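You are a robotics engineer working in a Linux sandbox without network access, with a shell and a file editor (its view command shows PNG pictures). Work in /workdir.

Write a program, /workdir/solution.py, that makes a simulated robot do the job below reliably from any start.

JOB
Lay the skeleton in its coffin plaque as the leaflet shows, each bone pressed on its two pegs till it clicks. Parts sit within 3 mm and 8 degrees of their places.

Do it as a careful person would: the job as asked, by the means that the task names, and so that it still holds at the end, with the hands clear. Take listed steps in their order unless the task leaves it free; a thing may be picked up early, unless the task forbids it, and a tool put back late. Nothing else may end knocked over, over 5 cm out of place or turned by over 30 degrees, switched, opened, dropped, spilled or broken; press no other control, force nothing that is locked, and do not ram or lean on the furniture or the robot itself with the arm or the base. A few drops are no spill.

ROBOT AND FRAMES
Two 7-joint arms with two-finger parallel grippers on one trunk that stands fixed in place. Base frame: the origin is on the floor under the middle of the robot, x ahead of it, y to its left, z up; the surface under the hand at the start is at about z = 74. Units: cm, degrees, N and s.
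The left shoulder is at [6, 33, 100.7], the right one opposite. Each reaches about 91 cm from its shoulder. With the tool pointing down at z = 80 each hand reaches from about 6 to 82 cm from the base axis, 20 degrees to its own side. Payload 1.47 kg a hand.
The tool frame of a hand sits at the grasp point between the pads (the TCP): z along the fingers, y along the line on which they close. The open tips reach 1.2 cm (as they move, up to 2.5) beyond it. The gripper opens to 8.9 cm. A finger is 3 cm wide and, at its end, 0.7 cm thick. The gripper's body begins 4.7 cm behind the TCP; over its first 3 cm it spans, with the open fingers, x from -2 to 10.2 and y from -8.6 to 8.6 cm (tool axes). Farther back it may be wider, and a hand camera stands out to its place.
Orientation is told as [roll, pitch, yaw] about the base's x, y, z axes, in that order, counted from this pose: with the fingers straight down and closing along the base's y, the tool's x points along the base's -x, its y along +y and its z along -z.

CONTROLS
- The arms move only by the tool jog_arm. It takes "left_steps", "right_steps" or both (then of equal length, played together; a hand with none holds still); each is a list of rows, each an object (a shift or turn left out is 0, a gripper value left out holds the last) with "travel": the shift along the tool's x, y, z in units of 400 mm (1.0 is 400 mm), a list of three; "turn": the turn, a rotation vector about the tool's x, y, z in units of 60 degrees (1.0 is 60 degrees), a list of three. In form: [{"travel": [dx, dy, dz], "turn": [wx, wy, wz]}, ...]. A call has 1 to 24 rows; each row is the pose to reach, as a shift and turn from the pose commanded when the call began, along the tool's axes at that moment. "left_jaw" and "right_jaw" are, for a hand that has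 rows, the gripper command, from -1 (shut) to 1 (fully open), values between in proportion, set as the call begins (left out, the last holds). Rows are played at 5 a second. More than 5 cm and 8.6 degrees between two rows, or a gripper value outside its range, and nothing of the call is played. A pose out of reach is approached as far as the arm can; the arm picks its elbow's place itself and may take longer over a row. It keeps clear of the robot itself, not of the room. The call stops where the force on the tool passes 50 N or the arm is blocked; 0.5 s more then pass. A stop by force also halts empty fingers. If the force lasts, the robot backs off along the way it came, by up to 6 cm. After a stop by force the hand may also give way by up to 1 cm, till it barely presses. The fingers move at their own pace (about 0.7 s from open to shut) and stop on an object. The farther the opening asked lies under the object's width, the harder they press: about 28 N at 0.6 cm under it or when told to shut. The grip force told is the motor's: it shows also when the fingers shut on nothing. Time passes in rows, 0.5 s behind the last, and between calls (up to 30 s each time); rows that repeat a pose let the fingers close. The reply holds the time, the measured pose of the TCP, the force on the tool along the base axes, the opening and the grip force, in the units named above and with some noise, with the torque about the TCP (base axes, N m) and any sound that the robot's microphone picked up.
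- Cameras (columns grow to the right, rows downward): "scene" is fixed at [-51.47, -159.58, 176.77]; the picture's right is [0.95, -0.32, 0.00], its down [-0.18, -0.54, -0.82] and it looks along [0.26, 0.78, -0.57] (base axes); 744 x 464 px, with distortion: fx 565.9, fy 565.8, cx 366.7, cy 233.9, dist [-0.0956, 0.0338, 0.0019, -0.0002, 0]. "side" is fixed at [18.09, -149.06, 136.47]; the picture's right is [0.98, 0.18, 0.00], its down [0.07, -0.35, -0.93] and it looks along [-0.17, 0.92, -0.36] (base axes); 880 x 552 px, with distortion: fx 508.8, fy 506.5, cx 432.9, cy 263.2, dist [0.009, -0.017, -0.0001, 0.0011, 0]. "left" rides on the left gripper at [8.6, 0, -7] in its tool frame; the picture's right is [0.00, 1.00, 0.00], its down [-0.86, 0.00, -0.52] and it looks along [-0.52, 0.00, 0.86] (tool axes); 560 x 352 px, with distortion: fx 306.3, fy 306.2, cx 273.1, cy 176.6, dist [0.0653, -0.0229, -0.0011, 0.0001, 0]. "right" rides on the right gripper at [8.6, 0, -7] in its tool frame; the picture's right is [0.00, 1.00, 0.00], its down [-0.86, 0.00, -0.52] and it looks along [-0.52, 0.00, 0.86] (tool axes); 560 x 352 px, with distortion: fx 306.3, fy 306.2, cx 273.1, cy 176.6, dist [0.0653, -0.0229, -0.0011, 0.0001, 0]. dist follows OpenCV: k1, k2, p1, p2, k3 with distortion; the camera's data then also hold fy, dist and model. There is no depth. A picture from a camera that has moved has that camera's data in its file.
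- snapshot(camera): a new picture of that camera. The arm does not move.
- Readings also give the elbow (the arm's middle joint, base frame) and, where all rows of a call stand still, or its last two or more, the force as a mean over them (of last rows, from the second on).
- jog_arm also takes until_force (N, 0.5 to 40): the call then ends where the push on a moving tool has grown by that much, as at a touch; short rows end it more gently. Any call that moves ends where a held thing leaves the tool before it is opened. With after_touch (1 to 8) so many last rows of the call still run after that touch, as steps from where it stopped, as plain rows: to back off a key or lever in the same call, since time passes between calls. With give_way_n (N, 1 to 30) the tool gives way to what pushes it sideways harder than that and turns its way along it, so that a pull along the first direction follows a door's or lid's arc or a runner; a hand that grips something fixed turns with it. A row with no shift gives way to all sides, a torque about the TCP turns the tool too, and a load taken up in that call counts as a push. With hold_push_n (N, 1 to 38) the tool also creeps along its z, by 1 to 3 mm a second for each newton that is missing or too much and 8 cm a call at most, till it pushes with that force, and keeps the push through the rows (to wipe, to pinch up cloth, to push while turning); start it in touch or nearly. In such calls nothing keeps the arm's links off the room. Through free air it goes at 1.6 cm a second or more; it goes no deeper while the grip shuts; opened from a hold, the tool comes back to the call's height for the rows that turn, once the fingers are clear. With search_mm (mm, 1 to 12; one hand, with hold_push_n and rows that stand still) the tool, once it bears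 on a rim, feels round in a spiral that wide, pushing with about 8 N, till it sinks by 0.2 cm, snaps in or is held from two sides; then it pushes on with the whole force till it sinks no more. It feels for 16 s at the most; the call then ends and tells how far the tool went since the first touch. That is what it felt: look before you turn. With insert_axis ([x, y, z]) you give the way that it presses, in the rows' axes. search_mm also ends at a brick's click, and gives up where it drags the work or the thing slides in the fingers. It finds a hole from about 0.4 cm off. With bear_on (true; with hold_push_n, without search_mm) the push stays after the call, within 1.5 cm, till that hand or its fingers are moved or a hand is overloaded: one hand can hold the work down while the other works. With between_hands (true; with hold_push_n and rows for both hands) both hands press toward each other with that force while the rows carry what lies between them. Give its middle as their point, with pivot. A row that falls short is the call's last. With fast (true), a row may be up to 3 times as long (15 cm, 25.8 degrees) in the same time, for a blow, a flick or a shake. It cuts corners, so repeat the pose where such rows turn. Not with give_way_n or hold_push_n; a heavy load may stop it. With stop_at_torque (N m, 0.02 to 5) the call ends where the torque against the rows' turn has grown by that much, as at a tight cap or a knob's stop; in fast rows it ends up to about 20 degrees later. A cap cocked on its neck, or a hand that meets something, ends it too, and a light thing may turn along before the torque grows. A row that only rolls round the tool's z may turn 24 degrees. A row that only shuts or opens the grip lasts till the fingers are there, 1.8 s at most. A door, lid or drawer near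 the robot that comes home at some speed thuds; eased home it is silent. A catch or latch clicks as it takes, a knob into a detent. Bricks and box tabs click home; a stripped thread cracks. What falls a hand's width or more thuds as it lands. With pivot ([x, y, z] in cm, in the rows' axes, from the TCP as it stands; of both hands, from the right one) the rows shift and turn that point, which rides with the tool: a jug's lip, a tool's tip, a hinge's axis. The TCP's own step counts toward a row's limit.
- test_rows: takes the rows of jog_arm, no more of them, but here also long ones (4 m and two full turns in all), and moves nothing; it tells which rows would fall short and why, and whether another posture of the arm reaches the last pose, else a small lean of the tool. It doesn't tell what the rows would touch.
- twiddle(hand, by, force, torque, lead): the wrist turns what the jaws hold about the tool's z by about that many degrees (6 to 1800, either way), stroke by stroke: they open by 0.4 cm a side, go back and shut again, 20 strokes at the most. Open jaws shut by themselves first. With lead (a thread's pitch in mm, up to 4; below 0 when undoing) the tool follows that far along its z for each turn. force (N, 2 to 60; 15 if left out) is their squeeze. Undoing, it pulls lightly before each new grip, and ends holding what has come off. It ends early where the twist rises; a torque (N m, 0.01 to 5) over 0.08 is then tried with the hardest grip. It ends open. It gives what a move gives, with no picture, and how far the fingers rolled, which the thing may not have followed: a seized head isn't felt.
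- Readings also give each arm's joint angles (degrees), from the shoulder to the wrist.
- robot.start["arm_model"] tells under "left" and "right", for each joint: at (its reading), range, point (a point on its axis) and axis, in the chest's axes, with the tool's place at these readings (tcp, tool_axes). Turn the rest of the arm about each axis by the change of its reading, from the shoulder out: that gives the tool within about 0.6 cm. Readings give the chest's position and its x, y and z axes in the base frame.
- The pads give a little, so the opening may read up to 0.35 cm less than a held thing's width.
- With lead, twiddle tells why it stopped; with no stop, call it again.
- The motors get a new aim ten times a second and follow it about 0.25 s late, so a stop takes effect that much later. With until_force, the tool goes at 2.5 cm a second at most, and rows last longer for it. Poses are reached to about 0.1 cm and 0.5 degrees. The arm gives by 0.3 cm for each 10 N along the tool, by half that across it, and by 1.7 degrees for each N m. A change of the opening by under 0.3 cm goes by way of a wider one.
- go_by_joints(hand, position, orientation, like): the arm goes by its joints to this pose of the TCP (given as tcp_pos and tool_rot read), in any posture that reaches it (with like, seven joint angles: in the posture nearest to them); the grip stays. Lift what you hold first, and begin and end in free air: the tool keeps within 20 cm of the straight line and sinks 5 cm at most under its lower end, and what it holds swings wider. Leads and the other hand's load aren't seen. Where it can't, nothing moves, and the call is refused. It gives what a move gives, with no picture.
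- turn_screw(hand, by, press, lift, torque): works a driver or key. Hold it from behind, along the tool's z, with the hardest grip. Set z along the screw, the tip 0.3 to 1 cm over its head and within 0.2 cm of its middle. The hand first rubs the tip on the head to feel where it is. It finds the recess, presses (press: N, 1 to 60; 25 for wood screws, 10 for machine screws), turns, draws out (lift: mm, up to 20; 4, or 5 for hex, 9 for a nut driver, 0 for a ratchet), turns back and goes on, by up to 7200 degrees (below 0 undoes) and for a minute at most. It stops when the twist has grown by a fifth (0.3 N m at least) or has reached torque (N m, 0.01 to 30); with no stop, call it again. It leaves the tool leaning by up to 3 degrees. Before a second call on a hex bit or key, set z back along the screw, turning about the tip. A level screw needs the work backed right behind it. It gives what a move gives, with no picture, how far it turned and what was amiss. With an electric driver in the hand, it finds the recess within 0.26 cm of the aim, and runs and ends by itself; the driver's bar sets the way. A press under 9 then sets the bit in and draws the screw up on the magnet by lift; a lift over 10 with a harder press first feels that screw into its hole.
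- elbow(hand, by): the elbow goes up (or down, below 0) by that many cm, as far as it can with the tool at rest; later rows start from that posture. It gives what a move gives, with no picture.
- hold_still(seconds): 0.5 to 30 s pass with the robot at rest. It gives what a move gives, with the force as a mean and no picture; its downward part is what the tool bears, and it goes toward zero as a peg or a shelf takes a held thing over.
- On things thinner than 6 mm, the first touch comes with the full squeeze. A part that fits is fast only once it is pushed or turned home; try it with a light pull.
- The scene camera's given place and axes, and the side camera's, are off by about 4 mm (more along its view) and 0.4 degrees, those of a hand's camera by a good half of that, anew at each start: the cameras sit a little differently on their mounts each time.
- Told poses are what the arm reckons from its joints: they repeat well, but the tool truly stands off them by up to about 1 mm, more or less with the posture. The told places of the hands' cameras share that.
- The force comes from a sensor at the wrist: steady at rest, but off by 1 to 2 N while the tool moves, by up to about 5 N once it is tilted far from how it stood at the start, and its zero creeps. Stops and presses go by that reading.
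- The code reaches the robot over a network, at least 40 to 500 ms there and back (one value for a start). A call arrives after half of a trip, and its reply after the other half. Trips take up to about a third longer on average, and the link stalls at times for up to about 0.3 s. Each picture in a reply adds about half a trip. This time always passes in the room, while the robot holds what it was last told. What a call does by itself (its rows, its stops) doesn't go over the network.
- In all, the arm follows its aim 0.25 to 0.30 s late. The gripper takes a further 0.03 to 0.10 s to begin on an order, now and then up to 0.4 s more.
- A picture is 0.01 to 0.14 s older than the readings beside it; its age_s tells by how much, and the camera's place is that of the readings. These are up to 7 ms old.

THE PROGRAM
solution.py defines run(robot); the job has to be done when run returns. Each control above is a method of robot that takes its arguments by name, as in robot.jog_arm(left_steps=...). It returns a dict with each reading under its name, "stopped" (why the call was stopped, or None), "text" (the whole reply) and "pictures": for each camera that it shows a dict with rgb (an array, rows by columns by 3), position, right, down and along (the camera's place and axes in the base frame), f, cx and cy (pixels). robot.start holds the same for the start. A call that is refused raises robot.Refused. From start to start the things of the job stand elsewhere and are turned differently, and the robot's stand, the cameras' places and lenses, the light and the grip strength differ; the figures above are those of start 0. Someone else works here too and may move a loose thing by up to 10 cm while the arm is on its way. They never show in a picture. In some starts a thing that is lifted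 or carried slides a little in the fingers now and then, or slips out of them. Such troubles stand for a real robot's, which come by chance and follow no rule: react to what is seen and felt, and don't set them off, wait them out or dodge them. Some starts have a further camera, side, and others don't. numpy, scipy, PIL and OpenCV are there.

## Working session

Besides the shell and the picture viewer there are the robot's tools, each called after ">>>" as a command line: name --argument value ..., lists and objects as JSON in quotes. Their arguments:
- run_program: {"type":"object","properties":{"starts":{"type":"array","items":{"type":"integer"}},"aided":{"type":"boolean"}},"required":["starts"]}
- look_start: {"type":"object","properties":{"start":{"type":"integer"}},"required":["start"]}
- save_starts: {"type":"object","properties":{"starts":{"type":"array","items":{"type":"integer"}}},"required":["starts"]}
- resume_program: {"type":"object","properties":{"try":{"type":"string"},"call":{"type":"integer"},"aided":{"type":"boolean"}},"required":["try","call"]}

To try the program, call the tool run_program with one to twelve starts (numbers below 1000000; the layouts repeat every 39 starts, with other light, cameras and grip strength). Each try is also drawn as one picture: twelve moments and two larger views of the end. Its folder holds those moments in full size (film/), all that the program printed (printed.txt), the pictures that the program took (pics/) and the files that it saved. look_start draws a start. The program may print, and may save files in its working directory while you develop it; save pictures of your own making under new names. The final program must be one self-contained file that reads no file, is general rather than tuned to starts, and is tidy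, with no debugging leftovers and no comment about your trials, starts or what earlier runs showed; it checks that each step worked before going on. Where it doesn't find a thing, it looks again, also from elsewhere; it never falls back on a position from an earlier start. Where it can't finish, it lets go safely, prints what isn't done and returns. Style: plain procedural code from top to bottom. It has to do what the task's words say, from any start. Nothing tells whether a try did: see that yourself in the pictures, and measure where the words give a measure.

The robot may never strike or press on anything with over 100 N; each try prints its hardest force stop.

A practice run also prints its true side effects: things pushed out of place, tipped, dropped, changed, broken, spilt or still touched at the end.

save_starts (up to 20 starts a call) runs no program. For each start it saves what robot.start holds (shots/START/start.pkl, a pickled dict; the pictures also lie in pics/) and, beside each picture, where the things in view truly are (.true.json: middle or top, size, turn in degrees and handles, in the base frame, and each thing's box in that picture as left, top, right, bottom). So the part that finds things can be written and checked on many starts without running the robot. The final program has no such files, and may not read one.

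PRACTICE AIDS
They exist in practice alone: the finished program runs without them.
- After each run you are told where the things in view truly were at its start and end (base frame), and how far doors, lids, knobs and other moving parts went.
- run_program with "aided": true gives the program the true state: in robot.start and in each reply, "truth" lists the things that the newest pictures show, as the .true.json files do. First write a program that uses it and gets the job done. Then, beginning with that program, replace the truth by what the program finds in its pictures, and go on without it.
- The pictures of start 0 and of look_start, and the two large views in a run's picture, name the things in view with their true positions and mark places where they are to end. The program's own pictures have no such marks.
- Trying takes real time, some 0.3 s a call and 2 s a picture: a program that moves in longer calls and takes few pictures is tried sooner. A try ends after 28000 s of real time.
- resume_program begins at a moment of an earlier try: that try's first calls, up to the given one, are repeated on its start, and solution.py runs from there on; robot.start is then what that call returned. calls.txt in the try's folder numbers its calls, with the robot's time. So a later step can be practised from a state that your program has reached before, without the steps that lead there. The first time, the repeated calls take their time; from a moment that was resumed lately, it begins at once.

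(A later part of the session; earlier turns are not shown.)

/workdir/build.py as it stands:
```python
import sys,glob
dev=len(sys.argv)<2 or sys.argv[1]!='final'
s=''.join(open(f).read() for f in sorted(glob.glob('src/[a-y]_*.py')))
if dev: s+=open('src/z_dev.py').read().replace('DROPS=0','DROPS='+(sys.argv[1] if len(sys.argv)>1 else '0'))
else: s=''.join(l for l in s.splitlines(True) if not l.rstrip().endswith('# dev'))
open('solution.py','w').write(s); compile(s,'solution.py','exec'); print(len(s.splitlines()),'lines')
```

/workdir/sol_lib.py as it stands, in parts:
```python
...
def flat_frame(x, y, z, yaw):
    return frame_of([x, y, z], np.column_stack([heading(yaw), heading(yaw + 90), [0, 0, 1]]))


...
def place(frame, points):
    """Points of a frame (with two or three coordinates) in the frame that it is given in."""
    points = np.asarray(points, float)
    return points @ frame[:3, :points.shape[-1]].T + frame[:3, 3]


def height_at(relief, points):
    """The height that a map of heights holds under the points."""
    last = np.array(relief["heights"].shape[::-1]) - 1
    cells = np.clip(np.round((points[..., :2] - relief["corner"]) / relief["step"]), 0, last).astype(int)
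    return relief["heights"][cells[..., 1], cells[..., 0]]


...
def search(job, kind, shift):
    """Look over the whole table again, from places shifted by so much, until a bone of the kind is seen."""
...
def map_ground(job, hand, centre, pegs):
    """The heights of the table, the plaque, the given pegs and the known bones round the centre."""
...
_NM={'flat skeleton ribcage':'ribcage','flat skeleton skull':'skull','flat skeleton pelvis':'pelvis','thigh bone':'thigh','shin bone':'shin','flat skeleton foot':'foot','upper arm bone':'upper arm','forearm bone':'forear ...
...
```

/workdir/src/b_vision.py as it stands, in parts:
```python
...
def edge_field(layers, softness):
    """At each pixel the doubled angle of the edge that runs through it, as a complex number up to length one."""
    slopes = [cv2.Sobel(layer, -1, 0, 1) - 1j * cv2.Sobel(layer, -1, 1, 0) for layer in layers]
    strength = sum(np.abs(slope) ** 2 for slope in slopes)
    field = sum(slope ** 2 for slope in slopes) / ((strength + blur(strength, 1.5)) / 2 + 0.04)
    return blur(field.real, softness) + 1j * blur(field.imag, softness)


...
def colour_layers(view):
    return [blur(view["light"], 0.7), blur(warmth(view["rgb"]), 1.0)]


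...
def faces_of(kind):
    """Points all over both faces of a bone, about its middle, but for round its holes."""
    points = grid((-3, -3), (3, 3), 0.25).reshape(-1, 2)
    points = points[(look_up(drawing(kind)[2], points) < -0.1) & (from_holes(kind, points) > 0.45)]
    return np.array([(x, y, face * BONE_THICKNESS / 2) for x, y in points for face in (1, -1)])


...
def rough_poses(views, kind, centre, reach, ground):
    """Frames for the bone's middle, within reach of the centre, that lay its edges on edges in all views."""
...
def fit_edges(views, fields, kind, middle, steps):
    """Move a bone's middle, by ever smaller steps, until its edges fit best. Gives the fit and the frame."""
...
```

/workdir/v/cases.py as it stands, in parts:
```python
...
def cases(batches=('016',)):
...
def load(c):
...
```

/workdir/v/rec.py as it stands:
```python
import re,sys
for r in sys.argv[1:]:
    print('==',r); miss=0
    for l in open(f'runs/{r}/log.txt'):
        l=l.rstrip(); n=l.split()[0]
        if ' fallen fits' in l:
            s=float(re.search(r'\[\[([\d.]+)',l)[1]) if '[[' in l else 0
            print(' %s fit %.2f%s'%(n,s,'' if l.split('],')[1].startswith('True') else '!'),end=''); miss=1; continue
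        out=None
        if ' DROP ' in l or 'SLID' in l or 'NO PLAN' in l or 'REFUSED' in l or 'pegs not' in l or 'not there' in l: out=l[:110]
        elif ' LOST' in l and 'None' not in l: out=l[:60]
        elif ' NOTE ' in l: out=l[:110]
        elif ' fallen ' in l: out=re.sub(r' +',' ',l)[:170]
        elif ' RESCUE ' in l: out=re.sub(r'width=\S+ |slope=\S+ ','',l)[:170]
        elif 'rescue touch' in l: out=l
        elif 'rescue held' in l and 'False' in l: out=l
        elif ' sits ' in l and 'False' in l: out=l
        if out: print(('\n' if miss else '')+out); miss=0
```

View /workdir/v/edge1.png

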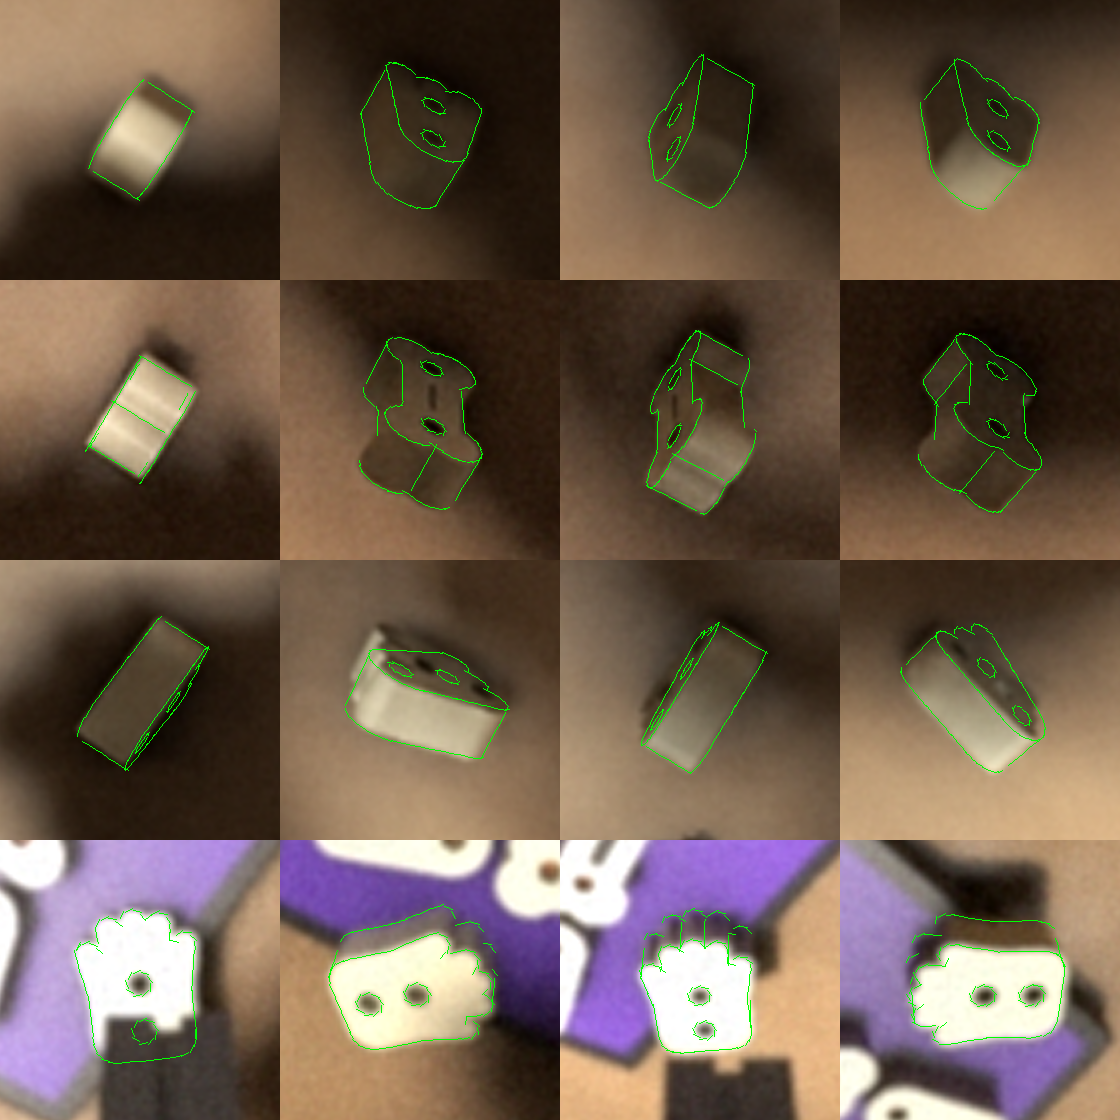

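```bash
cd /workdir; cp src_v5/b_vision.py src/b_vision.py; python3 build.py; cp solution.py sol_lib.py
cat > v/allfits.py <<'EOF'
import os
os.environ['OMP_NUM_THREADS']='1'; os.environ['OPENBLAS_NUM_THREADS']='1'
from cases import *
from sol_lib import _NM
cv2.setNumThreads(1)
def gaps(kind,m,ground):
    p=place(m,faces_of(kind)); return p[:,2]-height_at(ground,p)
def rest(kind,m,ground):
    g=gaps(kind,m,ground); return g.min()<1.3 and np.percentile(g,15)>-0.4
S.may_rest=rest
part=int(sys.argv[1]); out={}
for c in cases()[part::2]:
    job,hand,vs,centre,truth=load(c); kind=c['kind']
    if len(vs)<2: continue
    job['bones']=[dict(kind=_NM[x['name']],likeness=0.9,frame=flat_frame(*x['centre'][:2],job['table'][hand]+1.1,x['yaw'])) for x in truth if _NM[x['name']]!=kind and x['centre'][2]<74.7]
    ground=map_ground(job,hand,centre,[])
    soft, sharp = ([edge_field(colour_layers(view), softness) for view in vs] for softness in (2.0, 0.7))
    fits = [fit_edges(vs, soft, kind, m, (0.15, 0.08)) for m in rough_poses(vs, kind, centre, 8, ground)]
    fits = [fit_edges(vs, sharp, kind, m, (0.08, 0.08, 0.04, 0.04, 0.02)) for _, m in sorted(fits, key=lambda fit: -fit[0])[:12]]
    out[(c['run'],c['n'])]=dict(c,views=len(vs),centre=centre,truth=[x for x in truth if _NM[x['name']]==kind],fits=[(s,m,np.percentile(gaps(kind,m,ground),[0,10,20,30,50])) for s,m in sorted(fits,key=lambda f:-f[0])])
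    pickle.dump(out,open(f'/workdir/v/fits{part}.pkl','wb'))
EOF
cd v; (python3 allfits.py 0 > af0.txt 2>&1 &); (python3 allfits.py 1 > af1.txt 2>&1 &); cd ..; python3 v/rec.py 016_start1 | sed -n 1,60p | cut -c1-200; grep -n "travel short" runs/016_start*/log.txt | cut -c1-260 | head -40
```

```text
1732 lines
== 016_start1
#74 DROP skull 1 [68.78, -0.16, 82.68, 27.16, 55.0]
 #81 fit 0.82
#81 fallen skull 2 [70.81, 1.23, 76.46] normal [-0.13, -0.27, 0.95] votes [1.21,0] true [[[70.70,1.20,76.40],18]]
#81 RESCUE hand=right pose=[70.86, 0.36, 78.05, 93.02, 22.0] play=0.45 overlap=0.67 way=[right,1,1] lean=10 tilt=3.43 cost=6.45
 #104 fit 0.86
#104 fallen skull 4 [45.86, -6.0, 74.58] normal [0.0, 0.01, 1.0] votes [2.45,0] true [[[45.80,-5.90,74.50],0]]
#141 DROP pelvis 2 [65.32, 1.03, 82.54, -25.16, 55.0]
 #152 fit 0.82!
#152 fallen pelvis 4 [67.11, -2.78, 75.25] normal [0.19, -0.08, 0.98] votes [1.35,0] true [[[67.20,-2.70,75.30],16]]
 #160 fit 0.88! #168 fit 0.38! #176 fit 0.40 #180 fit 0.63 #190 fit 0.40! #200 fit 0.34! #204 fit 0.63 #214 fit 0.43 #221 fit 0.68!
#221 NO PLAN pelvis 0 0
#268 REFUSED go_by_joints it found no way there; nothing moved
#289 REFUSED go_by_joints it found no way there; nothing moved
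#310 REFUSED go_by_joints it found no way there; nothing moved
#331 REFUSED go_by_joints it found no way there; nothing moved
#350 NOTE jog_arm [stopped in row 4 (right hand): the held thing left the tool; the commanded pose is now the 
#350 LOST stopped in row 4 (right hand): the held thing left
 #365 fit 0.84
#365 fallen pelvis 4 [52.76, -2.08, 75.2] normal [0.03, -0.23, 0.97] votes [2.13,0] true [[[52.70,-2.00,75.10],13]]
#365 RESCUE hand=right pose=[52.93, -3.55, 77.02, 96.38, 22.0] play=0.45 overlap=0.77 way=[right,1,1] lean=10 tilt=1.32 cost=-3.32
 #380 fit 0.87
#380 fallen pelvis 4 [47.17, -3.81, 74.52] normal [0.09, 0.04, 0.99] votes [-1.12,0] true [[[47.20,-3.70,74.50],180]]
 #388 fit 0.90
#388 fallen pelvis 4 [47.2, -3.78, 74.57] normal [-0.01, 0.01, 1.0] votes [-1.07,0] true [[[47.20,-3.70,74.50],180]]
#388 RESCUE hand=right pose=[47.17, -3.79, 76.73, 31.6, -26.0] play=0.45 overlap=0.72 way=[right,0,1] lean=60 tilt=93.96 cost=75.89
#393 rescue held 6.36 False
 #403 fit 0.85
#403 fallen pelvis 4 [41.52, -8.44, 74.56] normal [0.05, 0.02, 1.0] votes [-1.11,0] true [[[41.50,-8.40,74.50],180]]
 #411 fit 0.89
#411 fallen pelvis 4 [41.53, -8.42, 74.57] normal [-0.01, -0.0, 1.0] votes [-1.38,0] true [[[41.50,-8.40,74.50],180]]
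#411 RESCUE hand=left pose=[41.96, -8.38, 76.86, 5.92, -26.0] play=0.45 overlap=0.53 way=[left,0,1] lean=60 tilt=93.49 cost=78.26
 #436 fit 0.82
#436 fallen pelvis 4 [46.06, -6.13, 75.42] normal [-0.98, -0.18, -0.04] votes [0,0.35] true [[[46.00,-6.10,75.40],90]]
#436 RESCUE hand=left pose=[47.54, -5.86, 76.85, 10.23, -26.0] play=0.45 overlap=0.63 way=[left,0,1] lean=50 tilt=11.59 cost=9.54
 #461 fit 0.88
#461 fallen pelvis 4 [46.26, -6.03, 74.58] normal [0.03, 0.0, 1.0] votes [2.38,0] true [[[46.30,-6.00,74.50],0]]
 #506 fit 0.90
#506 fallen thigh 4 [57.22, 1.6, 75.82] normal [-0.0, 0.05, 1.0] votes [2.18,0] true [[[57.20,1.60,75.70],0]]
#506 RESCUE hand=right pose=[57.22, 2.29, 77.97, 90.47, 10.0] play=0.45 overlap=0.67 way=[right,1,-1] lean=10 tilt=2.83 cost=-5.51
 #527 fit 0.88
#527 fallen thigh 4 [46.13, -5.98, 74.56] normal [0.0, 0.01, 1.0] votes [2.01,0] true [[[46.10,-5.90,74.50],0]]
#613 NOTE jog_arm [stopped in row 3 (right hand): the held thing left the tool; the commanded pose is now the 
 #628 fit 0.74
#628 fallen shin 4 [53.8, 9.8, 76.18] normal [0.3, -0.95, -0.05] votes [0.04,0] true [[[53.80,9.80,76.10],90],[[56.30,4.50,75.80],0]]
#628 RESCUE hand=left pose=[53.82, 9.75, 78.08, -72.34, -26.0] play=0.45 overlap=0.92 way=[left,1,1] lean=60 tilt=6.82 cost=25.40
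 #649 fit 0.72
#649 fallen shin 4 [39.02, -0.33, 74.98] normal [-0.98, -0.19, -0.0] votes [0,0.44] true [[[39.00,-0.40,74.90],90]]
#649 RESCUE hand=left pose=[40.15, -0.12, 76.81, 10.94, -14.0] play=0.45 overlap=0.68 way=[left,1,-1] lean=60 tilt=15.97 cost=7.70
 #670 fit 0.90
#670 fallen shin 4 [41.94, 0.01, 74.58] normal [-0.01, -0.01, 1.0] votes [2.44,0] true [[[41.90,0.00,74.50],0]]
#700 DROP foot 7 [47.24, 7.94, 82.79, 1.89, -25.0]
 #711 fit 0.85
#711 fallen foot 4 [41.93, 4.76, 74.57] normal [0.03, 0.01, 1.0] votes [-1.11,0] true [[[41.90,4.70,74.50],180]]
 #719 fit 0.78
#719 fallen foot 4 [41.93, 4.74, 74.61] normal [0.01, 0.02, 1.0] votes [-1.19,0] true [[[41.90,4.70,74.50],180]]
#719 RESCUE hand=left pose=[42.0, 4.19, 77.04, -82.25, -26.0] play=0.45 overlap=0.55 way=[left,0,-1] lean=60 tilt=92.72 cost=74.59
 #740 fit 0.57
#740 fallen foot 4 [42.0, 0.02, 75.41] normal [-0.96, -0.26, -0.01] votes [-0.10,0.09] true [[[42.00,0.00,75.40],90]]
#740 RESCUE hand=left pose=[43.58, 0.45, 77.03, 15.31, -26.0] play=0.45 overlap=0.66 way=[left,0,-1] lean=60 tilt=3.39 cost=5.99
runs/016_start1/log.txt:56:#217 travel short left 0 [69.73, 16.33, 86.06, -14.66, 45.0] True [69.73, 16.38, 86.07, -14.64, 44.9] None [-146.60,-32.20,167.70,103.80,104.80,-1.10,-94.30]
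runs/016_start1/log.txt:63:#249 travel short right 0 [44.8, -6.07, 81.66, 3.55, 51.65] True [44.83, -6.1, 81.71, 3.56, 51.7] None [-59.10,-53.60,112.50,130.50,163.70,-0.60,-91.80]
runs/016_start1/log.txt:68:#266 travel short right 0 [61.57, 6.71, 81.42, 3.73, 10.05] True [56.28, 2.43, 81.29, 35.48, 9.9] None [-137.50,-78.50,124.20,23.70,-123.70,-78.10,167.40]
runs/016_start1/log.txt:69:#267 travel short right 1 [61.57, 6.71, 81.42, 3.73, 10.05] True [56.31, 2.52, 81.3, 34.98, 10.1] None [-136.60,-78.00,123.50,25.50,-123.20,-77.60,167.00]
runs/016_start1/log.txt:71:#269 travel short right 2 [61.57, 6.71, 81.42, 3.73, 10.05] True [50.74, -1.88, 90.68, 2.06, 8.0] None [-111.70,-77.90,81.10,68.80,-97.90,-94.60,175.60]
runs/016_start1/log.txt:77:#287 travel short right 0 [61.54, 6.71, 81.37, 3.72, 10.08] True [52.81, -0.85, 81.36, 2.4, 10.1] None [-111.70,-86.30,84.80,70.20,-90.90,-86.10,175.50]
runs/016_start1/log.txt:78:#288 travel short right 1 [61.54, 6.71, 81.37, 3.72, 10.08] True [52.88, -0.77, 81.35, 2.8, 10.1] None [-112.00,-86.30,84.80,69.70,-90.90,-86.10,175.30]
runs/016_start1/log.txt:80:#290 travel short right 2 [61.54, 6.71, 81.37, 3.72, 10.08] True [50.62, -1.77, 90.61, 2.04, 7.6] None [-111.70,-77.70,81.50,69.10,-97.70,-94.60,175.40]
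runs/016_start1/log.txt:86:#308 travel short right 0 [61.45, 6.66, 81.32, 4.26, 10.51] True [52.85, -0.71, 81.39, 2.48, 10.3] None [-111.70,-85.70,85.60,69.80,-91.90,-85.30,175.70]
runs/016_start1/log.txt:87:#309 travel short right 1 [61.45, 6.66, 81.32, 4.26, 10.51] True [52.88, -0.61, 81.38, 3.08, 10.4] None [-111.80,-85.60,85.70,69.50,-91.80,-85.30,175.40]
runs/016_start1/log.txt:89:#311 travel short right 2 [61.45, 6.66, 81.32, 4.26, 10.51] True [50.77, -1.81, 90.47, 2.17, 7.7] None [-111.90,-78.00,81.30,69.30,-97.10,-94.70,175.10]
runs/016_start1/log.txt:95:#329 travel short right 0 [61.57, 6.67, 81.37, 4.32, 10.05] True [52.96, -0.68, 81.29, 2.92, 10.1] None [-112.20,-86.80,84.10,69.30,-90.00,-86.60,175.40]
runs/016_start1/log.txt:96:#330 travel short right 1 [61.57, 6.67, 81.37, 4.32, 10.05] True [52.91, -0.51, 81.35, 3.42, 10.1] None [-112.40,-88.10,82.20,69.00,-88.00,-87.90,175.30]
runs/016_start1/log.txt:98:#332 travel short right 2 [61.57, 6.67, 81.37, 4.32, 10.05] True [50.66, -1.76, 90.67, 2.31, 7.8] None [-111.60,-77.70,81.40,69.10,-97.80,-94.50,175.20]
runs/016_start1/log.txt:105:#350 travel short right 0 [61.61, 6.69, 81.38, 4.0, 10.11] True [53.06, -0.75, 81.41, 3.0, 10.0] stopped in row 4 (right hand): the held thing left the tool; the commanded pose is now the measured one [-112.60,-86.50,84.40,68.60,-90
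runs/016_start1/log.txt:107:#352 travel short right 0 [60.08, 4.2, 97.86, 34.52, 25.0] True [59.06, 3.43, 95.61, 30.42, 23.0] None [-134.60,-71.90,86.20,25.10,-90.20,-85.40,169.00]
runs/016_start1/log.txt:108:#353 travel short right 1 [60.08, 4.2, 97.86, 34.52, 25.0] True [59.07, 3.54, 95.81, 30.74, 23.2] None [-135.00,-71.70,86.30,24.50,-89.80,-85.40,168.90]
runs/016_start1/log.txt:293:#892 travel short left 0 [59.62, 18.24, 89.09, -15.39, -5.0] True [58.79, 19.43, 89.06, 20.02, -4.9] None [5.30,71.40,51.50,25.70,135.70,-95.10,-134.70]
runs/016_start1/log.txt:294:#893 travel short left 1 [59.62, 18.24, 89.09, -15.39, -5.0] True [58.79, 19.24, 89.01, 13.11, -4.3] None [5.00,70.40,50.90,28.10,135.80,-94.20,-140.30]
runs/016_start1/log.txt:300:#932 travel short left 0 [40.45, 8.61, 88.46, -35.3, 25.0] True [40.41, 8.62, 88.41, -35.46, 24.9] None [-126.30,14.30,158.70,156.50,-17.40,12.60,12.60]
runs/016_start1/log.txt:306:#971 travel short left 0 [72.71, 31.84, 89.09, -1.0, -5.0] True [72.76, 31.88, 89.02, -0.91, -5.1] None [-159.00,-59.50,132.90,49.80,38.20,87.90,-14.00]
runs/016_start3/log.txt:2:#31 travel short right 0 [52.57, -3.86, 84.21, 32.03, 35.0] True [52.59, -3.87, 84.25, 32.0, 35.1] None [-133.40,-17.30,175.50,129.20,77.30,-4.90,-68.10]
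runs/016_start3/log.txt:79:#276 travel short right 0 [51.78, 1.27, 81.94, -0.0, 21.99] True [51.86, 1.19, 81.89, -0.19, 22.1] None [166.50,-40.20,-120.00,114.80,-73.50,48.10,89.70]
runs/016_start3/log.txt:119:#392 travel short right 0 [39.78, -2.39, 89.08, 42.18, -5.0] True [39.73, -2.43, 89.1, 42.4, -4.9] None [157.20,-15.50,-111.60,121.50,-16.60,58.90,12.40]
runs/016_start3/log.txt:188:#583 travel short left 0 [31.97, 14.93, 98.46, -34.84, 25.0] True [31.87, 14.86, 98.54, -34.87, 25.1] None [-125.60,56.10,162.00,163.20,-23.90,48.10,18.30]
runs/016_start31/log.txt:197:#555 travel short right 0 [44.19, -4.81, 88.47, 36.43, 25.0] True [44.26, -4.84, 88.53, 36.23, 24.9] None [157.50,7.30,-118.60,145.80,21.40,13.70,-15.80]
runs/016_start31/log.txt:218:#679 travel short left 0 [62.95, 12.02, 92.91, -21.0, 53.0] True [62.93, 12.05, 92.83, -21.32, 52.9] None [-153.60,-15.40,170.60,134.90,-11.50,-23.60,10.20]
runs/016_start31/log.txt:241:#832 travel short left 0 [73.07, 25.22, 86.09, -6.62, 45.0] True [73.07, 25.25, 86.09, -6.55, 44.9] None [-152.20,-34.80,164.50,102.00,95.60,0.20,-83.80]
runs/016_start31/log.txt:254:#923 travel short right 0 [73.68, -5.19, 86.07, 22.34, 45.0] True [73.61, -5.22, 86.09, 22.04, 45.0] None [-134.40,-43.80,158.10,92.20,76.70,5.80,-60.80]
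runs/016_start4/log.txt:2:#31 travel short right 0 [52.09, -0.36, 84.21, 35.31, 35.0] True [52.12, -0.26, 84.19, 35.36, 34.9] None [-127.60,-19.40,171.90,127.50,69.40,-3.20,-60.10]
runs/016_start4/log.txt:136:#380 travel short right 0 [48.03, -6.73, 89.06, 32.01, -5.0] True [48.06, -6.79, 89.04, 31.79, -5.0] None [157.70,-24.50,-119.50,111.70,-23.30,63.00,16.90]
runs/016_start5/log.txt:2:#31 travel short right 0 [58.37, -6.91, 84.21, 26.48, 35.0] True [58.37, -6.86, 84.28, 26.34, 34.9] None [-127.10,-23.00,161.00,123.40,69.50,0.90,-58.00]
runs/016_start5/log.txt:142:#442 travel short left 0 [62.95, 9.83, 92.92, -21.0, 53.0] True [62.98, 9.8, 92.89, -21.1, 53.3] None [-153.40,-16.50,176.00,133.50,1.50,-23.30,0.50]
runs/016_start6/log.txt:2:#31 travel short right 0 [53.33, -4.49, 84.21, 31.07, 35.0] True [53.31, -4.63, 84.19, 31.07, 35.1] None [-131.40,-17.90,172.20,128.30,79.60,-3.70,-69.80]
runs/016_start6/log.txt:61:#180 travel short right 0 [52.72, -3.48, 81.96, 3.81, 22.14] True [52.78, -3.46, 81.93, 3.81, 22.1] None [162.70,-32.30,-125.40,120.70,-68.70,38.00,80.50]
runs/016_start6/log.txt:133:#370 travel short left 0 [41.9, 12.36, 88.53, -29.9, 25.0] True [41.93, 12.43, 88.53, -29.91, 25.2] None [174.10,19.00,-138.40,156.50,37.10,15.60,-27.10]
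runs/016_start6/log.txt:177:#487 travel short left 0 [41.34, 15.27, 88.53, -26.64, 25.0] True [41.34, 15.31, 88.48, -26.64, 24.8] None [-137.20,20.20,159.80,161.20,-20.70,13.80,14.70]
runs/016_start6/log.txt:187:#551 travel short left 0 [30.16, 0.78, 88.53, -53.13, 25.0] True [30.16, 0.81, 88.52, -53.47, 25.2] None [-111.40,18.60,160.80,160.10,-19.90,12.90,14.00]
runs/016_start7/log.txt:2:#31 travel short right 0 [56.95, -4.03, 84.21, 29.62, 35.0] True [56.98, -3.98, 84.31, 29.46, 34.9] None [-123.20,-23.20,160.10,123.10,70.30,1.50,-58.60]
```

```bash
cd /workdir; awk '$1>=222 && $1<=275' runs/016_start1/trace.txt | cut -c1-210; sed -n '/^#22[2-9]/,/^#27/p' runs/016_start1/log.txt | cut -c1-200 | head -30
```

```text
222 jog_arm t=546.7 l [43.03, 26.32, 95.18] [-0.2, 12.4, -159.1] w=0.0 F=[0.2, 0.5, 0.6] q=[14, -24, 0, 146, -10, 48, 40]  
224 jog_arm t=548.5 l [52.28, 34.32, 93.75] [0.2, 26.7, -159.1] w=0.0 F=[0.2, 0.5, 0.6] q=[4, -13, -4, 145, -24, 24, 41]  
226 jog_arm t=550.4 l [61.03, 26.87, 93.27] [0.3, 35.9, -158.5] w=0.0 F=[0.0, 0.4, 0.8] q=[3, 4, 5, 129, -50, 22, 73]  
228 jog_arm t=552.1 l [69.88, 35.03, 92.96] [-0.5, 53.2, -159.4] w=0.0 F=[0.0, 0.6, 0.3] q=[2, 18, -5, 114, -102, 14, 114]  
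230 jog_arm t=570.5 l [39.92, 42.06, 99.98] [0.2, 5.3, 179.9] w=0.0 F=[-0.3, 0.8, 0.4] q=[0, -29, -14, 140, -6, 64, -10]  
231 go_by_joints t=572.0 l [40.02, 41.98, 100.01] [0.2, 4.9, 179.8] w=0.0 F=[0.1, 0.3, 0.5] q=[-40, -30, 21, 139, 14, 66, -27]  
232 jog_arm t=574.5 r [43.06, -12.6, 95.3] [-0.1, 12.0, 158.9] w=0.0 F=[-0.3, 0.0, 0.2] q=[-38, -33, 65, 134, 26, 55, 31]  
234 jog_arm t=576.2 r [52.36, -20.6, 93.7] [-0.4, 26.8, 158.8] w=0.0 F=[-0.1, 0.1, 0.1] q=[-56, -29, 75, 138, 21, 30, 27]  
236 jog_arm t=577.9 r [60.9, -13.15, 93.11] [0.4, 36.0, 159.0] w=0.0 F=[-0.1, 0.1, 0.0] q=[-84, -38, 104, 121, 19, 25, 37]  
238 jog_arm t=579.7 r [69.96, -21.25, 92.74] [-0.2, 52.9, 159.4] w=0.0 F=[-0.3, 0.1, 0.3] q=[-104, -46, 115, 119, 21, 0, 33]  
240 jog_arm t=603.6 r [68.05, -7.87, 81.9] [0.2, 52.1, -82.8] w=3.87 F=[-0.1, 0.2, 0.0] q=[-140, -69, 119, 75, 104, 99, -125]  
242 jog_arm t=606.7 r [67.25, -3.85, 78.04] [-0.2, 51.7, -80.5] w=3.87 F=[-0.5, 0.1, 0.1] q=[-138, -73, 122, 71, 106, 96, -125]  
243 jog_arm t=609.8 r [67.31, -3.97, 76.57] [0.2, 52.1, -80.2] w=3.87 F=[-0.4, 0.4, 1.2] q=[-139, -75, 122, 70, 107, 96, -126] stopped in row 13 (right hand): the force on the tool changed by as much as was ask
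244 jog_arm t=610.6 r [67.35, -3.86, 76.88] [0.3, 52.1, -80.1] w=3.87 F=[-0.5, -0.1, 0.2] q=[-139, -74, 122, 70, 107, 96, -126]  
245 jog_arm t=611.8 r [67.34, -3.85, 76.86] [-0.2, 51.7, -80.4] w=2.75 F=[-0.2, -0.1, 0.1] q=[-139, -74, 122, 70, 106, 96, -126]  
246 jog_arm t=613.0 r [67.33, -3.85, 76.86] [-0.2, 51.7, -80.4] w=2.75 F=[-0.5, 0.0, 0.1] q=[-139, -74, 122, 70, 106, 96, -126]  
248 jog_arm t=614.6 r [67.23, -3.91, 81.64] [0.2, 52.0, -80.2] w=2.75 F=[-0.3, 0.2, 0.1] q=[-137, -70, 120, 72, 104, 98, -124]  
249 jog_arm t=618.3 r [44.83, -6.1, 81.71] [-0.2, 51.7, -176.6] w=2.75 F=[-0.1, 0.3, -0.1] q=[-59, -54, 112, 130, 164, -1, -92]  
250 jog_arm t=621.7 r [40.05, -10.04, 99.96] [0.0, 4.7, -180.0] w=2.75 F=[0.0, 0.0, -0.2] q=[-42, -41, 62, 126, 36, 74, 5]  
251 go_by_joints t=622.7 r [40.06, -10.04, 100.0] [0.0, 4.9, -179.8] w=2.75 F=[-0.1, 0.2, 0.0] q=[-30, -30, 55, 128, 24, 68, 14]  
252 jog_arm t=625.2 r [44.78, -6.04, 81.63] [0.2, 51.6, -176.5] w=2.75 F=[-0.1, 0.4, 0.0] q=[-67, -42, 124, 153, 34, -25, 35]  
253 jog_arm t=627.6 r [44.84, -6.05, 78.37] [0.2, 51.6, -176.5] w=2.75 F=[0.0, 0.3, -0.1] q=[-73, -46, 131, 151, 32, -30, 40]  
254 jog_arm t=631.1 r [44.82, -6.08, 76.62] [-0.5, 51.8, -176.6] w=2.75 F=[-0.1, 0.4, 0.4] q=[-78, -48, 136, 150, 32, -33, 41] stopped in row 15 (right hand): the force on the tool changed by as much as was ask
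255 jog_arm t=632.3 r [44.82, -6.08, 76.62] [-0.5, 51.8, -176.6] w=4.29 F=[0.0, 0.4, 0.2] q=[-78, -48, 136, 150, 32, -33, 41]  
256 jog_arm t=633.4 r [44.75, -6.08, 81.63] [0.2, 51.6, -176.4] w=4.29 F=[-0.3, 0.3, 0.3] q=[-67, -41, 125, 153, 35, -26, 34]  
257 jog_arm t=637.4 r [46.25, -9.26, 81.57] [0.0, 9.8, -86.3] w=6.56 F=[-0.1, 0.1, 0.2] q=[-133, -39, 146, 97, -142, -54, 82]  
259 jog_arm t=639.9 r [46.79, -5.31, 77.88] [0.0, 9.8, -85.2] w=6.56 F=[-0.3, 0.0, 0.0] q=[-132, -46, 149, 90, -140, -52, 84]  
260 jog_arm t=643.2 r [46.71, -5.36, 76.13] [0.0, 9.8, -85.2] w=6.56 F=[0.1, 0.5, 0.8] q=[-133, -48, 149, 91, -138, -50, 83] stopped in row 14 (right hand): the force on the tool changed by as much as was asked
261 jog_arm t=644.0 r [46.86, -5.35, 76.65] [0.3, 10.3, -85.2] w=6.56 F=[0.0, 0.2, 0.3] q=[-133, -47, 149, 91, -138, -51, 82]  
262 jog_arm t=645.8 r [46.84, -5.32, 76.66] [0.1, 10.5, -85.6] w=5.39 F=[-0.4, -0.1, 2.8] q=[-133, -47, 149, 91, -137, -51, 82]  
263 jog_arm t=647.0 r [46.86, -5.3, 76.66] [-0.1, 10.1, -85.7] w=5.39 F=[-0.9, 0.1, 3.0] q=[-132, -47, 149, 91, -137, -51, 83]  
265 jog_arm t=648.3 r [46.79, -5.4, 81.37] [-0.1, 10.3, -85.2] w=5.39 F=[-0.2, 0.3, 0.2] q=[-130, -43, 146, 90, -140, -56, 85]  
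266 jog_arm t=650.9 r [56.28, 2.43, 81.29] [0.1, 9.9, -144.5] w=5.39 F=[-0.1, 0.1, 0.0] q=[-138, -78, 124, 24, -124, -78, 167]  
267 jog_arm t=651.9 r [56.31, 2.52, 81.3] [0.1, 10.1, -145.0] w=5.39 F=[0.0, 0.0, 0.0] q=[-137, -78, 124, 26, -123, -78, 167]  
268 jog_arm t=654.4 r [39.98, -10.09, 99.99] [-0.3, 4.7, -179.9] w=5.39 F=[-0.3, 0.0, -0.1] q=[-88, -44, 87, 98, -135, -82, 173]  
269 jog_arm t=656.2 r [50.74, -1.88, 90.68] [0.3, 8.0, -177.9] w=5.39 F=[-0.1, 0.0, -0.1] q=[-112, -78, 81, 69, -98, -95, 176]  
270 jog_arm t=657.4 r [50.75, -1.9, 90.7] [-0.4, 7.7, -178.0] w=5.39 F=[-0.3, 0.1, 0.2] q=[-112, -77, 83, 69, -99, -94, 176]  
271 jog_arm t=658.6 r [50.76, -1.89, 90.69] [0.3, 7.9, -178.0] w=5.39 F=[0.0, 0.3, -0.1] q=[-112, -78, 81, 69, -98, -95, 176]  
272 jog_arm t=659.4 r [50.67, -2.0, 91.67] [-0.2, 8.1, -177.5] w=5.39 F=[-0.2, 0.2, -0.1] q=[-112, -77, 81, 69, -98, -95, 175]  
273 jog_arm t=661.1 r [46.81, -5.9, 81.46] [0.2, 9.7, -178.5] w=5.39 F=[-0.1, -0.1, 0.1] q=[-97, -76, 92, 100, -101, -76, 161]  
274 jog_arm t=663.5 r [46.83, -5.91, 78.08] [-0.2, 9.9, -178.0] w=5.39 F=[0.0, 0.2, -0.1] q=[-97, -78, 95, 102, -97, -73, 159]  
275 jog_arm t=666.5 r [46.86, -5.94, 76.64] [0.1, 10.4, -177.9] w=5.39 F=[0.0, 0.1, 0.6] q=[-97, -79, 96, 103, -96, -72, 159] stopped in row 12 (right hand): the force on the tool changed by as much as was aske
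```

```bash
cd /workdir; cat > v/post.py <<'EOF'
import glob,re,numpy as np,collections
cnt=collections.Counter(); ex=collections.defaultdict(list)
for run in sorted(glob.glob('runs/01[3456]_start*')):
    prev={}
    try: L=open(run+'/trace.txt').readlines()
    except: continue
    for l in L:
        m=re.search(r' ([lr]) \[.*q=\[(.*?)\]',l)
        if not m: continue
        q=np.array(eval(m[2])); h=m[1]
        st='flip' if q[5]<-20 and abs(q[4])>90 else 'j7' if abs(q[6])>160 else 'elbowlow' if q[1]>45 else None
        if st and prev.get(h)!=st: cnt[st]+=1; ex[st].append(run[5:]+' '+l[:150].strip())
        prev[h]=st
print(cnt)
for k in ex: print(k); print('\n'.join(ex[k][:25]))
EOF
python3 v/post.py; python3 - <<'EOF'
import pickle
d=pickle.load(open('/workdir/shots/0/start.pkl','rb'))
for j in d['arm_model']['left']['joints'] if 'joints' in d['arm_model']['left'] else [d['arm_model']['left']]: print(j)
EOF
```

```text
Counter({'elbowlow': 526, 'j7': 45, 'flip': 17})
j7
013_start10 1 jog_arm t=2.0 l [40.01, 42.03, 99.95] [-0.1, 0.0, 0.0] w=8.9 F=[0.3, 0.2, -0.1] q=[33, -33, -40, 134, -21, 73, -176]
013_start20 1 jog_arm t=1.7 l [39.97, 41.99, 99.96] [-0.1, 0.0, -0.2] w=8.89 F=[-0.2, -0.1, -0.1] q=[51, -44, -51, 133, -33, 80, -164]
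013_start20 3 jog_arm t=8.1 r [39.96, -42.04, 99.96] [0.1, 0.0, 0.0] w=8.89 F=[0.0, 0.1, 0.2] q=[33, -33, -40, 134, -21, 73, -175]
013_start21 3 jog_arm t=8.5 r [40.08, -41.92, 100.02] [-0.1, 0.0, 0.0] w=8.89 F=[-0.3, 0.3, 0.2] q=[46, -39, -48, 133, -29, 77, -168]
013_start22 1 jog_arm t=1.3 l [39.98, 42.02, 99.97] [-0.2, 0.0, -0.1] w=8.87 F=[-0.1, -0.1, 0.0] q=[33, -33, -40, 134, -21, 73, -176]
013_start22 3 jog_arm t=7.1 r [39.94, -41.97, 100.0] [0.2, 0.0, 0.1] w=8.87 F=[0.0, 0.2, -0.3] q=[36, -34, -42, 134, -23, 74, -174]
013_start23 1 jog_arm t=1.9 l [39.91, 42.04, 99.97] [-0.2, 0.1, -0.1] w=8.88 F=[0.5, -0.1, 0.0] q=[33, -33, -40, 134, -21, 74, -176]
013_start24 1 jog_arm t=2.4 l [40.07, 41.97, 100.06] [0.0, 0.0, -0.1] w=8.88 F=[0.0, 0.2, 0.2] q=[36, -34, -42, 134, -23, 74, -174]
013_start24 3 jog_arm t=8.1 r [40.0, -42.0, 99.99] [0.2, 0.0, 0.1] w=8.88 F=[-0.1, 0.3, -0.1] q=[36, -34, -42, 134, -22, 74, -174]
013_start25 1 jog_arm t=2.2 l [39.97, 42.02, 100.03] [-0.2, 0.2, 0.0] w=8.88 F=[0.3, -0.5, 0.0] q=[48, -41, -49, 133, -30, 78, -167]
013_start26 1 jog_arm t=2.1 l [39.97, 42.04, 99.95] [-0.1, 0.1, 0.0] w=8.88 F=[0.3, 0.5, -0.1] q=[33, -33, -40, 134, -21, 74, -175]
013_start26 3 jog_arm t=8.3 r [39.97, -41.98, 99.98] [0.2, -0.1, 0.0] w=8.88 F=[-0.2, 0.2, -0.3] q=[33, -33, -40, 134, -21, 73, -176]
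013_start27 1 jog_arm t=2.1 l [39.99, 41.97, 100.01] [-0.2, 0.0, -0.1] w=8.89 F=[-0.1, -0.4, 0.2] q=[42, -37, -46, 134, -26, 76, -171]
013_start29 1 jog_arm t=1.4 l [39.92, 42.01, 99.97] [-0.1, 0.1, -0.1] w=8.88 F=[-0.2, 0.3, 0.2] q=[52, -44, -51, 133, -34, 81, -164]
013_start29 48 jog_arm t=115.3 r [60.14, -16.03, 81.67] [0.1, 10.3, 60.0] w=6.0 F=[0.3, -0.1, 0.2] q=[-16, 44, 46, 92, -39, 70, 163]
013_start8 1 jog_arm t=1.6 l [39.95, 42.02, 99.98] [-0.1, 0.1, -0.1] w=8.88 F=[0.1, 0.3, -0.1] q=[37, -34, -42, 134, -23, 74, -174]
014_start29 2 jog_arm t=124.4 r [58.31, -19.45, 76.81] [0.0, 9.9, 59.9] w=4.8 F=[0.0, -0.2, 0.3] q=[-21, 44, 45, 101, -43, 61, 164]
015_start16 1 jog_arm t=2.1 l [39.94, 42.06, 99.95] [-0.3, 0.0, -0.2] w=8.88 F=[0.2, 0.2, -0.5] q=[44, -38, -47, 133, -28, 77, -170]
015_start21 3 jog_arm t=7.8 r [40.07, -41.93, 100.03] [-0.1, 0.0, 0.0] w=8.89 F=[-0.4, -0.1, 0.1] q=[46, -39, -48, 133, -29, 77, -168]
015_start30 1 jog_arm t=3.0 l [40.0, 41.99, 100.01] [-0.1, -0.1, 0.0] w=8.87 F=[-0.1, -0.3, 0.2] q=[36, -34, -42, 134, -22, 74, -174]
015_start32 1 jog_arm t=2.1 l [39.95, 42.06, 99.96] [-0.2, 0.0, 0.1] w=8.88 F=[-0.3, -0.1, -0.3] q=[33, -33, -40, 134, -21, 73, -176]
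015_start33 1 jog_arm t=1.5 l [39.92, 41.96, 99.98] [0.0, 0.0, -0.1] w=8.89 F=[-0.1, -0.4, -0.5] q=[56, -48, -53, 132, -37, 83, -161]
015_start34 3 jog_arm t=7.9 r [40.02, -41.93, 100.07] [0.0, 0.0, 0.0] w=8.88 F=[0.0, -0.2, 0.1] q=[33, -33, -40, 134, -21, 74, -175]
015_start35 1 jog_arm t=2.0 l [39.93, 42.08, 99.98] [-0.2, 0.0, -0.1] w=8.88 F=[0.1, 0.2, 0.4] q=[33, -33, -40, 134, -21, 74, -176]
015_start36 1 jog_arm t=1.5 l [39.9, 41.95, 99.92] [-0.1, 0.2, -0.2] w=8.87 F=[-0.3, -0.5, -0.3] q=[56, -48, -53, 132, -37, 83, -161]
elbowlow
013_start10 35 jog_arm t=77.4 l [67.98, 7.7, 86.02] [-0.1, 12.1, 101.1] w=0.0 F=[0.0, 0.1, 0.0] q=[-6, 47, 38, 78, -19, 56, -49]
013_start10 99 jog_arm t=202.0 r [72.19, -20.03, 81.5] [0.1, 10.2, 140.5] w=6.59 F=[-0.1, -0.3, -0.5] q=[-6, 49, 28, 77, -36, 56, 72]
013_start10 119 jog_arm t=237.3 r [48.59, 3.69, 78.19] [0.1, 10.2, -88.9] w=3.17 F=[-0.3, 0.4, -0.5] q=[-14, 48, 58, 110, -48, 44, -23]
013_start10 125 jog_arm t=247.5 r [62.24, 3.89, 81.91] [-0.1, 10.7, 176.7] w=1.34 F=[0.1, 0.1, -0.6] q=[13, 48, 31, 81, -37, 53, 59]
013_start10 162 jog_arm t=302.5 r [61.64, 3.86, 80.62] [0.0, 10.1, 176.4] w=1.82 F=[0.1, 0.1, -0.6] q=[16, 47, 26, 83, -33, 50, 58]
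013_start10 170 jog_arm t=319.5 l [76.61, 29.06, 81.99] [0.0, 10.0, -132.4] w=3.07 F=[0.6, -0.1, 0.2] q=[-8, 56, 24, 63, -32, 62, 68]
013_start10 190 jog_arm t=347.4 l [53.14, -14.28, 82.05] [0.1, 9.8, 170.9] w=3.17 F=[0.0, 0.3, -0.1] q=[21, 49, 37, 81, -41, 55, 60]
013_start10 218 jog_arm t=388.3 l [49.89, -5.34, 78.51] [-0.2, 10.3, 87.7] w=1.98 F=[-0.1, 0.0, -0.1] q=[-7, 47, 52, 105, -41, 43, -28]
013_start10 222 jog_arm t=397.4 l [39.87, 42.08, 99.84] [0.4, 5.0, -179.6] w=2.94 F=[0.1, 0.1, -0.2] q=[-135, 46, 133, 137, -33, 74, 15]
013_start10 250 jog_arm t=446.5 l [70.96, 10.5, 81.99] [0.1, 10.0, 176.8] w=1.89 F=[0.2, 0.1, -0.2] q=[11, 46, 12, 79, -15, 48, 25]
013_start10 268 jog_arm t=472.9 l [69.84, 0.08, 81.85] [-0.1, 17.9, 176.9] w=1.82 F=[0.4, 0.4, 0.0] q=[26, 48, 4, 77, -17, 40, 37]
013_start10 301 jog_arm t=520.7 l [66.96, 0.34, 81.83] [0.2, 9.7, 176.4] w=1.82 F=[0.5, 0.3, 0.0] q=[26, 47, 5, 76, -10, 49, 31]
013_start10 311 jog_arm t=541.5 r [82.62, -23.61, 82.01] [0.2, 39.9, -133.2] w=4.29 F=[0.4, -0.3, -1.0] q=[-21, 62, 37, 72, 0, 26, -56]
013_start10 373 jog_arm t=644.6 r [67.94, 0.02, 80.6] [-0.3, 9.7, 177.1] w=2.21 F=[0.0, -0.3, -0.8] q=[18, 52, 17, 71, -23, 52, 44]
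013_start20 43 jog_arm t=100.8 l [47.24, 14.76, 86.03] [0.2, 12.1, 98.6] w=0.0 F=[0.0, -0.7, 0.0] q=[-65, 54, 91, 132, -55, 57, -22]
013_start20 47 jog_arm t=108.5 l [40.29, 15.93, 94.08] [0.0, 35.3, 153.6] w=0.0 F=[0.0, -1.3, 0.7] q=[-102, 56, 124, 161, -77, 42, 52]
013_start20 53 jog_arm t=135.6 l [43.25, 32.26, 95.25] [0.1, 11.7, -159.1] w=0.0 F=[0.2, 0.0, 0.0] q=[-111, 49, 125, 143, -50, 69, 63]
013_start20 61 jog_arm t=160.6 l [39.99, 42.0, 100.15] [0.0, 5.4, 180.0] w=0.0 F=[-0.5, 0.2, 0.1] q=[-125, 54, 128, 136, -42, 81, 22]
013_start20 131 jog_arm t=317.3 r [70.62, -11.69, 77.94] [0.2, 10.0, -166.5] w=6.6 F=[0.6, -0.1, 0.0] q=[-4, 52, 32, 81, -36, 46, 25]
013_start20 335 jog_arm t=659.9 l [55.94, -13.84, 78.23] [-0.1, 9.8, 131.6] w=3.08 F=[-0.1, -0.7, 0.4] q=[36, 48, 10, 81, -10, 42, 0]
013_start21 47 jog_arm t=115.7 l [59.65, -4.27, 78.02] [0.0, 10.1, -174.5] w=6.05 F=[-0.2, 0.0, 0.3] q=[9, 51, 38, 86, -46, 51, 68]
013_start21 61 jog_arm t=138.2 l [53.66, -11.83, 81.76] [-0.3, 9.7, 141.3] w=5.39 F=[-0.2, 0.3, 0.2] q=[8, 50, 48, 88, -47, 52, 31]
013_start21 73 jog_arm t=157.4 l [66.98, 14.85, 78.37] [-0.1, 10.0, -179.9] w=4.2 F=[-0.4, 0.2, 0.6] q=[-13, 46, 37, 94, -42, 44, 43]
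013_start21 79 jog_arm t=169.5 r [66.95, -6.88, 81.7] [0.2, 10.1, 103.6] w=6.61 F=[-0.3, -0.1, 0.1] q=[4, 56, 38, 66, -43, 74, 122]
013_start21 121 jog_arm t=233.8 r [48.22, 12.92, 81.76] [0.0, 10.1, 179.4] w=1.36 F=[-0.6, -0.1, 0.0] q=[11, 48, 51, 93, -53, 58, 81]
flip
013_start20 13 jog_arm t=25.0 l [40.07, 42.06, 100.08] [0.2, 5.3, -179.8] w=0.0 F=[0.2, -0.6, 0.0] q=[-122, -37, 76, 113, -139, -77, 122]
013_start22 12 jog_arm t=23.1 l [39.94, 42.04, 99.97] [0.1, 5.7, -179.8] w=0.0 F=[0.0, 0.3, -0.4] q=[-121, -35, 76, 114, -141, -75, 124]
013_start33 12 jog_arm t=25.1 l [40.05, 42.11, 100.15] [-0.2, 5.1, 179.7] w=0.0 F=[-0.2, -0.3, -0.2] q=[-121, -34, 77, 112, -142, -76, 124]
013_start33 44 jog_arm t=109.2 l [56.85, 18.32, 80.77] [0.1, 10.1, 86.3] w=0.0 F=[-0.4, -0.2, -0.1] q=[18, 52, -15, 69, -155, -62, 83]
015_start16 286 jog_arm t=609.6 r [40.05, -42.12, 100.05] [0.2, 5.0, -179.9] w=0.0 F=[-0.2, 0.1, 0.0] q=[-121, -33, 78, 112, -143, -75, 125]
015_start16 299 jog_arm t=656.4 l [39.95, 41.91, 99.97] [0.0, 5.3, 180.0] w=0.0 F=[0.1, 0.0, -0.3] q=[-120, -32, 77, 113, -143, -74, 126]
015_start21 12 jog_arm t=24.9 l [39.95, 42.0, 100.1] [-0.1, 5.4, -179.6] w=0.0 F=[-0.1, 0.4, 0.3] q=[-116, -20, 83, 111, -155, -69, 139]
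015_start33 12 jog_arm t=23.4 l [40.03, 41.95, 99.96] [-0.2, 5.7, -179.7] w=0.0 F=[0.0, -0.3, -0.1] q=[-120, -34, 76, 113, -142, -75, 125]
015_start34 12 jog_arm t=24.2 l [40.02, 42.0, 100.03] [0.2, 5.4, -179.7] w=0.0 F=[0.1, 0.2, -0.2] q=[-121, -33, 77, 113, -142, -75, 125]
015_start34 48 jog_arm t=124.9 l [44.85, 5.17, 82.87] [0.1, 21.2, 65.1] w=6.0 F=[0.2, 0.4, -0.1] q=[30, 39, -10, 90, -147, -58, 66]
015_start36 12 jog_arm t=23.2 l [39.97, 41.9, 99.97] [-0.3, 5.5, -180.0] w=0.0 F=[0.4, 0.0, -0.1] q=[-120, -33, 76, 113, -142, -74, 125]
015_start38 12 jog_arm t=27.8 l [39.94, 42.1, 99.95] [-0.1, 5.3, 179.8] w=0.0 F=[-0.5, 0.4, 0.8] q=[-122, -36, 76, 113, -140, -76, 123]
016_start1 257 jog_arm t=637.4 r [46.25, -9.26, 81.57] [0.0, 9.8, -86.3] w=6.56 F=[-0.1, 0.1, 0.2] q=[-133, -39, 146, 97, -142, -54, 82]
016_start1 331 jog_arm t=746.9 r [40.02, -9.99, 99.94] [-0.2, 5.0, 179.8] w=5.39 F=[0.1, 0.2, -0.2] q=[-90, -60, 75, 101, -121, -93, 163]
016_start1 354 jog_arm t=785.0 r [40.02, -42.09, 100.05] [0.0, 5.3, -179.8] w=0.0 F=[-0.1, 0.2, 0.1] q=[-125, -45, 72, 114, -133, -82, 115]
016_start1 882 jog_arm t=1918.8 l [57.31, 18.88, 82.84] [0.1, 54.8, -140.3] w=1.87 F=[0.0, 0.5, 0.5] q=[24, 48, 22, 104, 92, -69, -35]
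016_start31 680 jog_arm t=1522.2 l [39.88, 41.93, 99.87] [0.3, 5.1, -179.7] w=0.0 F=[-0.1, 0.3, 0.3] q=[-120, -33, 77, 113, -143, -74, 126]
{'at': [65.32, -35.82, -46.76, 120.29, -25.14, 86.45, -153.81], 'range': [[-175.0, 175.0], [-116.0, 118.0], [-175.0, 175.0], [-3.0, 181.0], [-175.0, 175.0], [-95.0, 178.0], [-175.0, 175.0]], 'point': [[6.0, 33.0, 0.0], [6.0, 33.0, 0.0], [-1.16, 48.58, 23.76], [3.53, 47.53, 25.86], [36.05, 35.19, 30.71], [36.05, 35.19, 30.71], [42.85, 31.81, 21.0]], 'axis': [[0.0, 0.0, -1.0], [0.9086, 0.4176, 0.0], [0.2444, -0.5318, -0.8109], [0.3758, 0.8228, -0.4263], [-0.8951, 0.4414, 0.0627], [0.4421, 0.897, -0.0025], [0.0018, 0.0019, 1.0]], 'slides': [False, False, False, False, False, False, False], 'tcp': [42.82, 31.78, 6.02], 'tool_axes': [[-1.0, 0.0008, 0.0018], [0.0008, 1.0, -0.0019], [-0.0018, -0.0019, -1.0]]}
```

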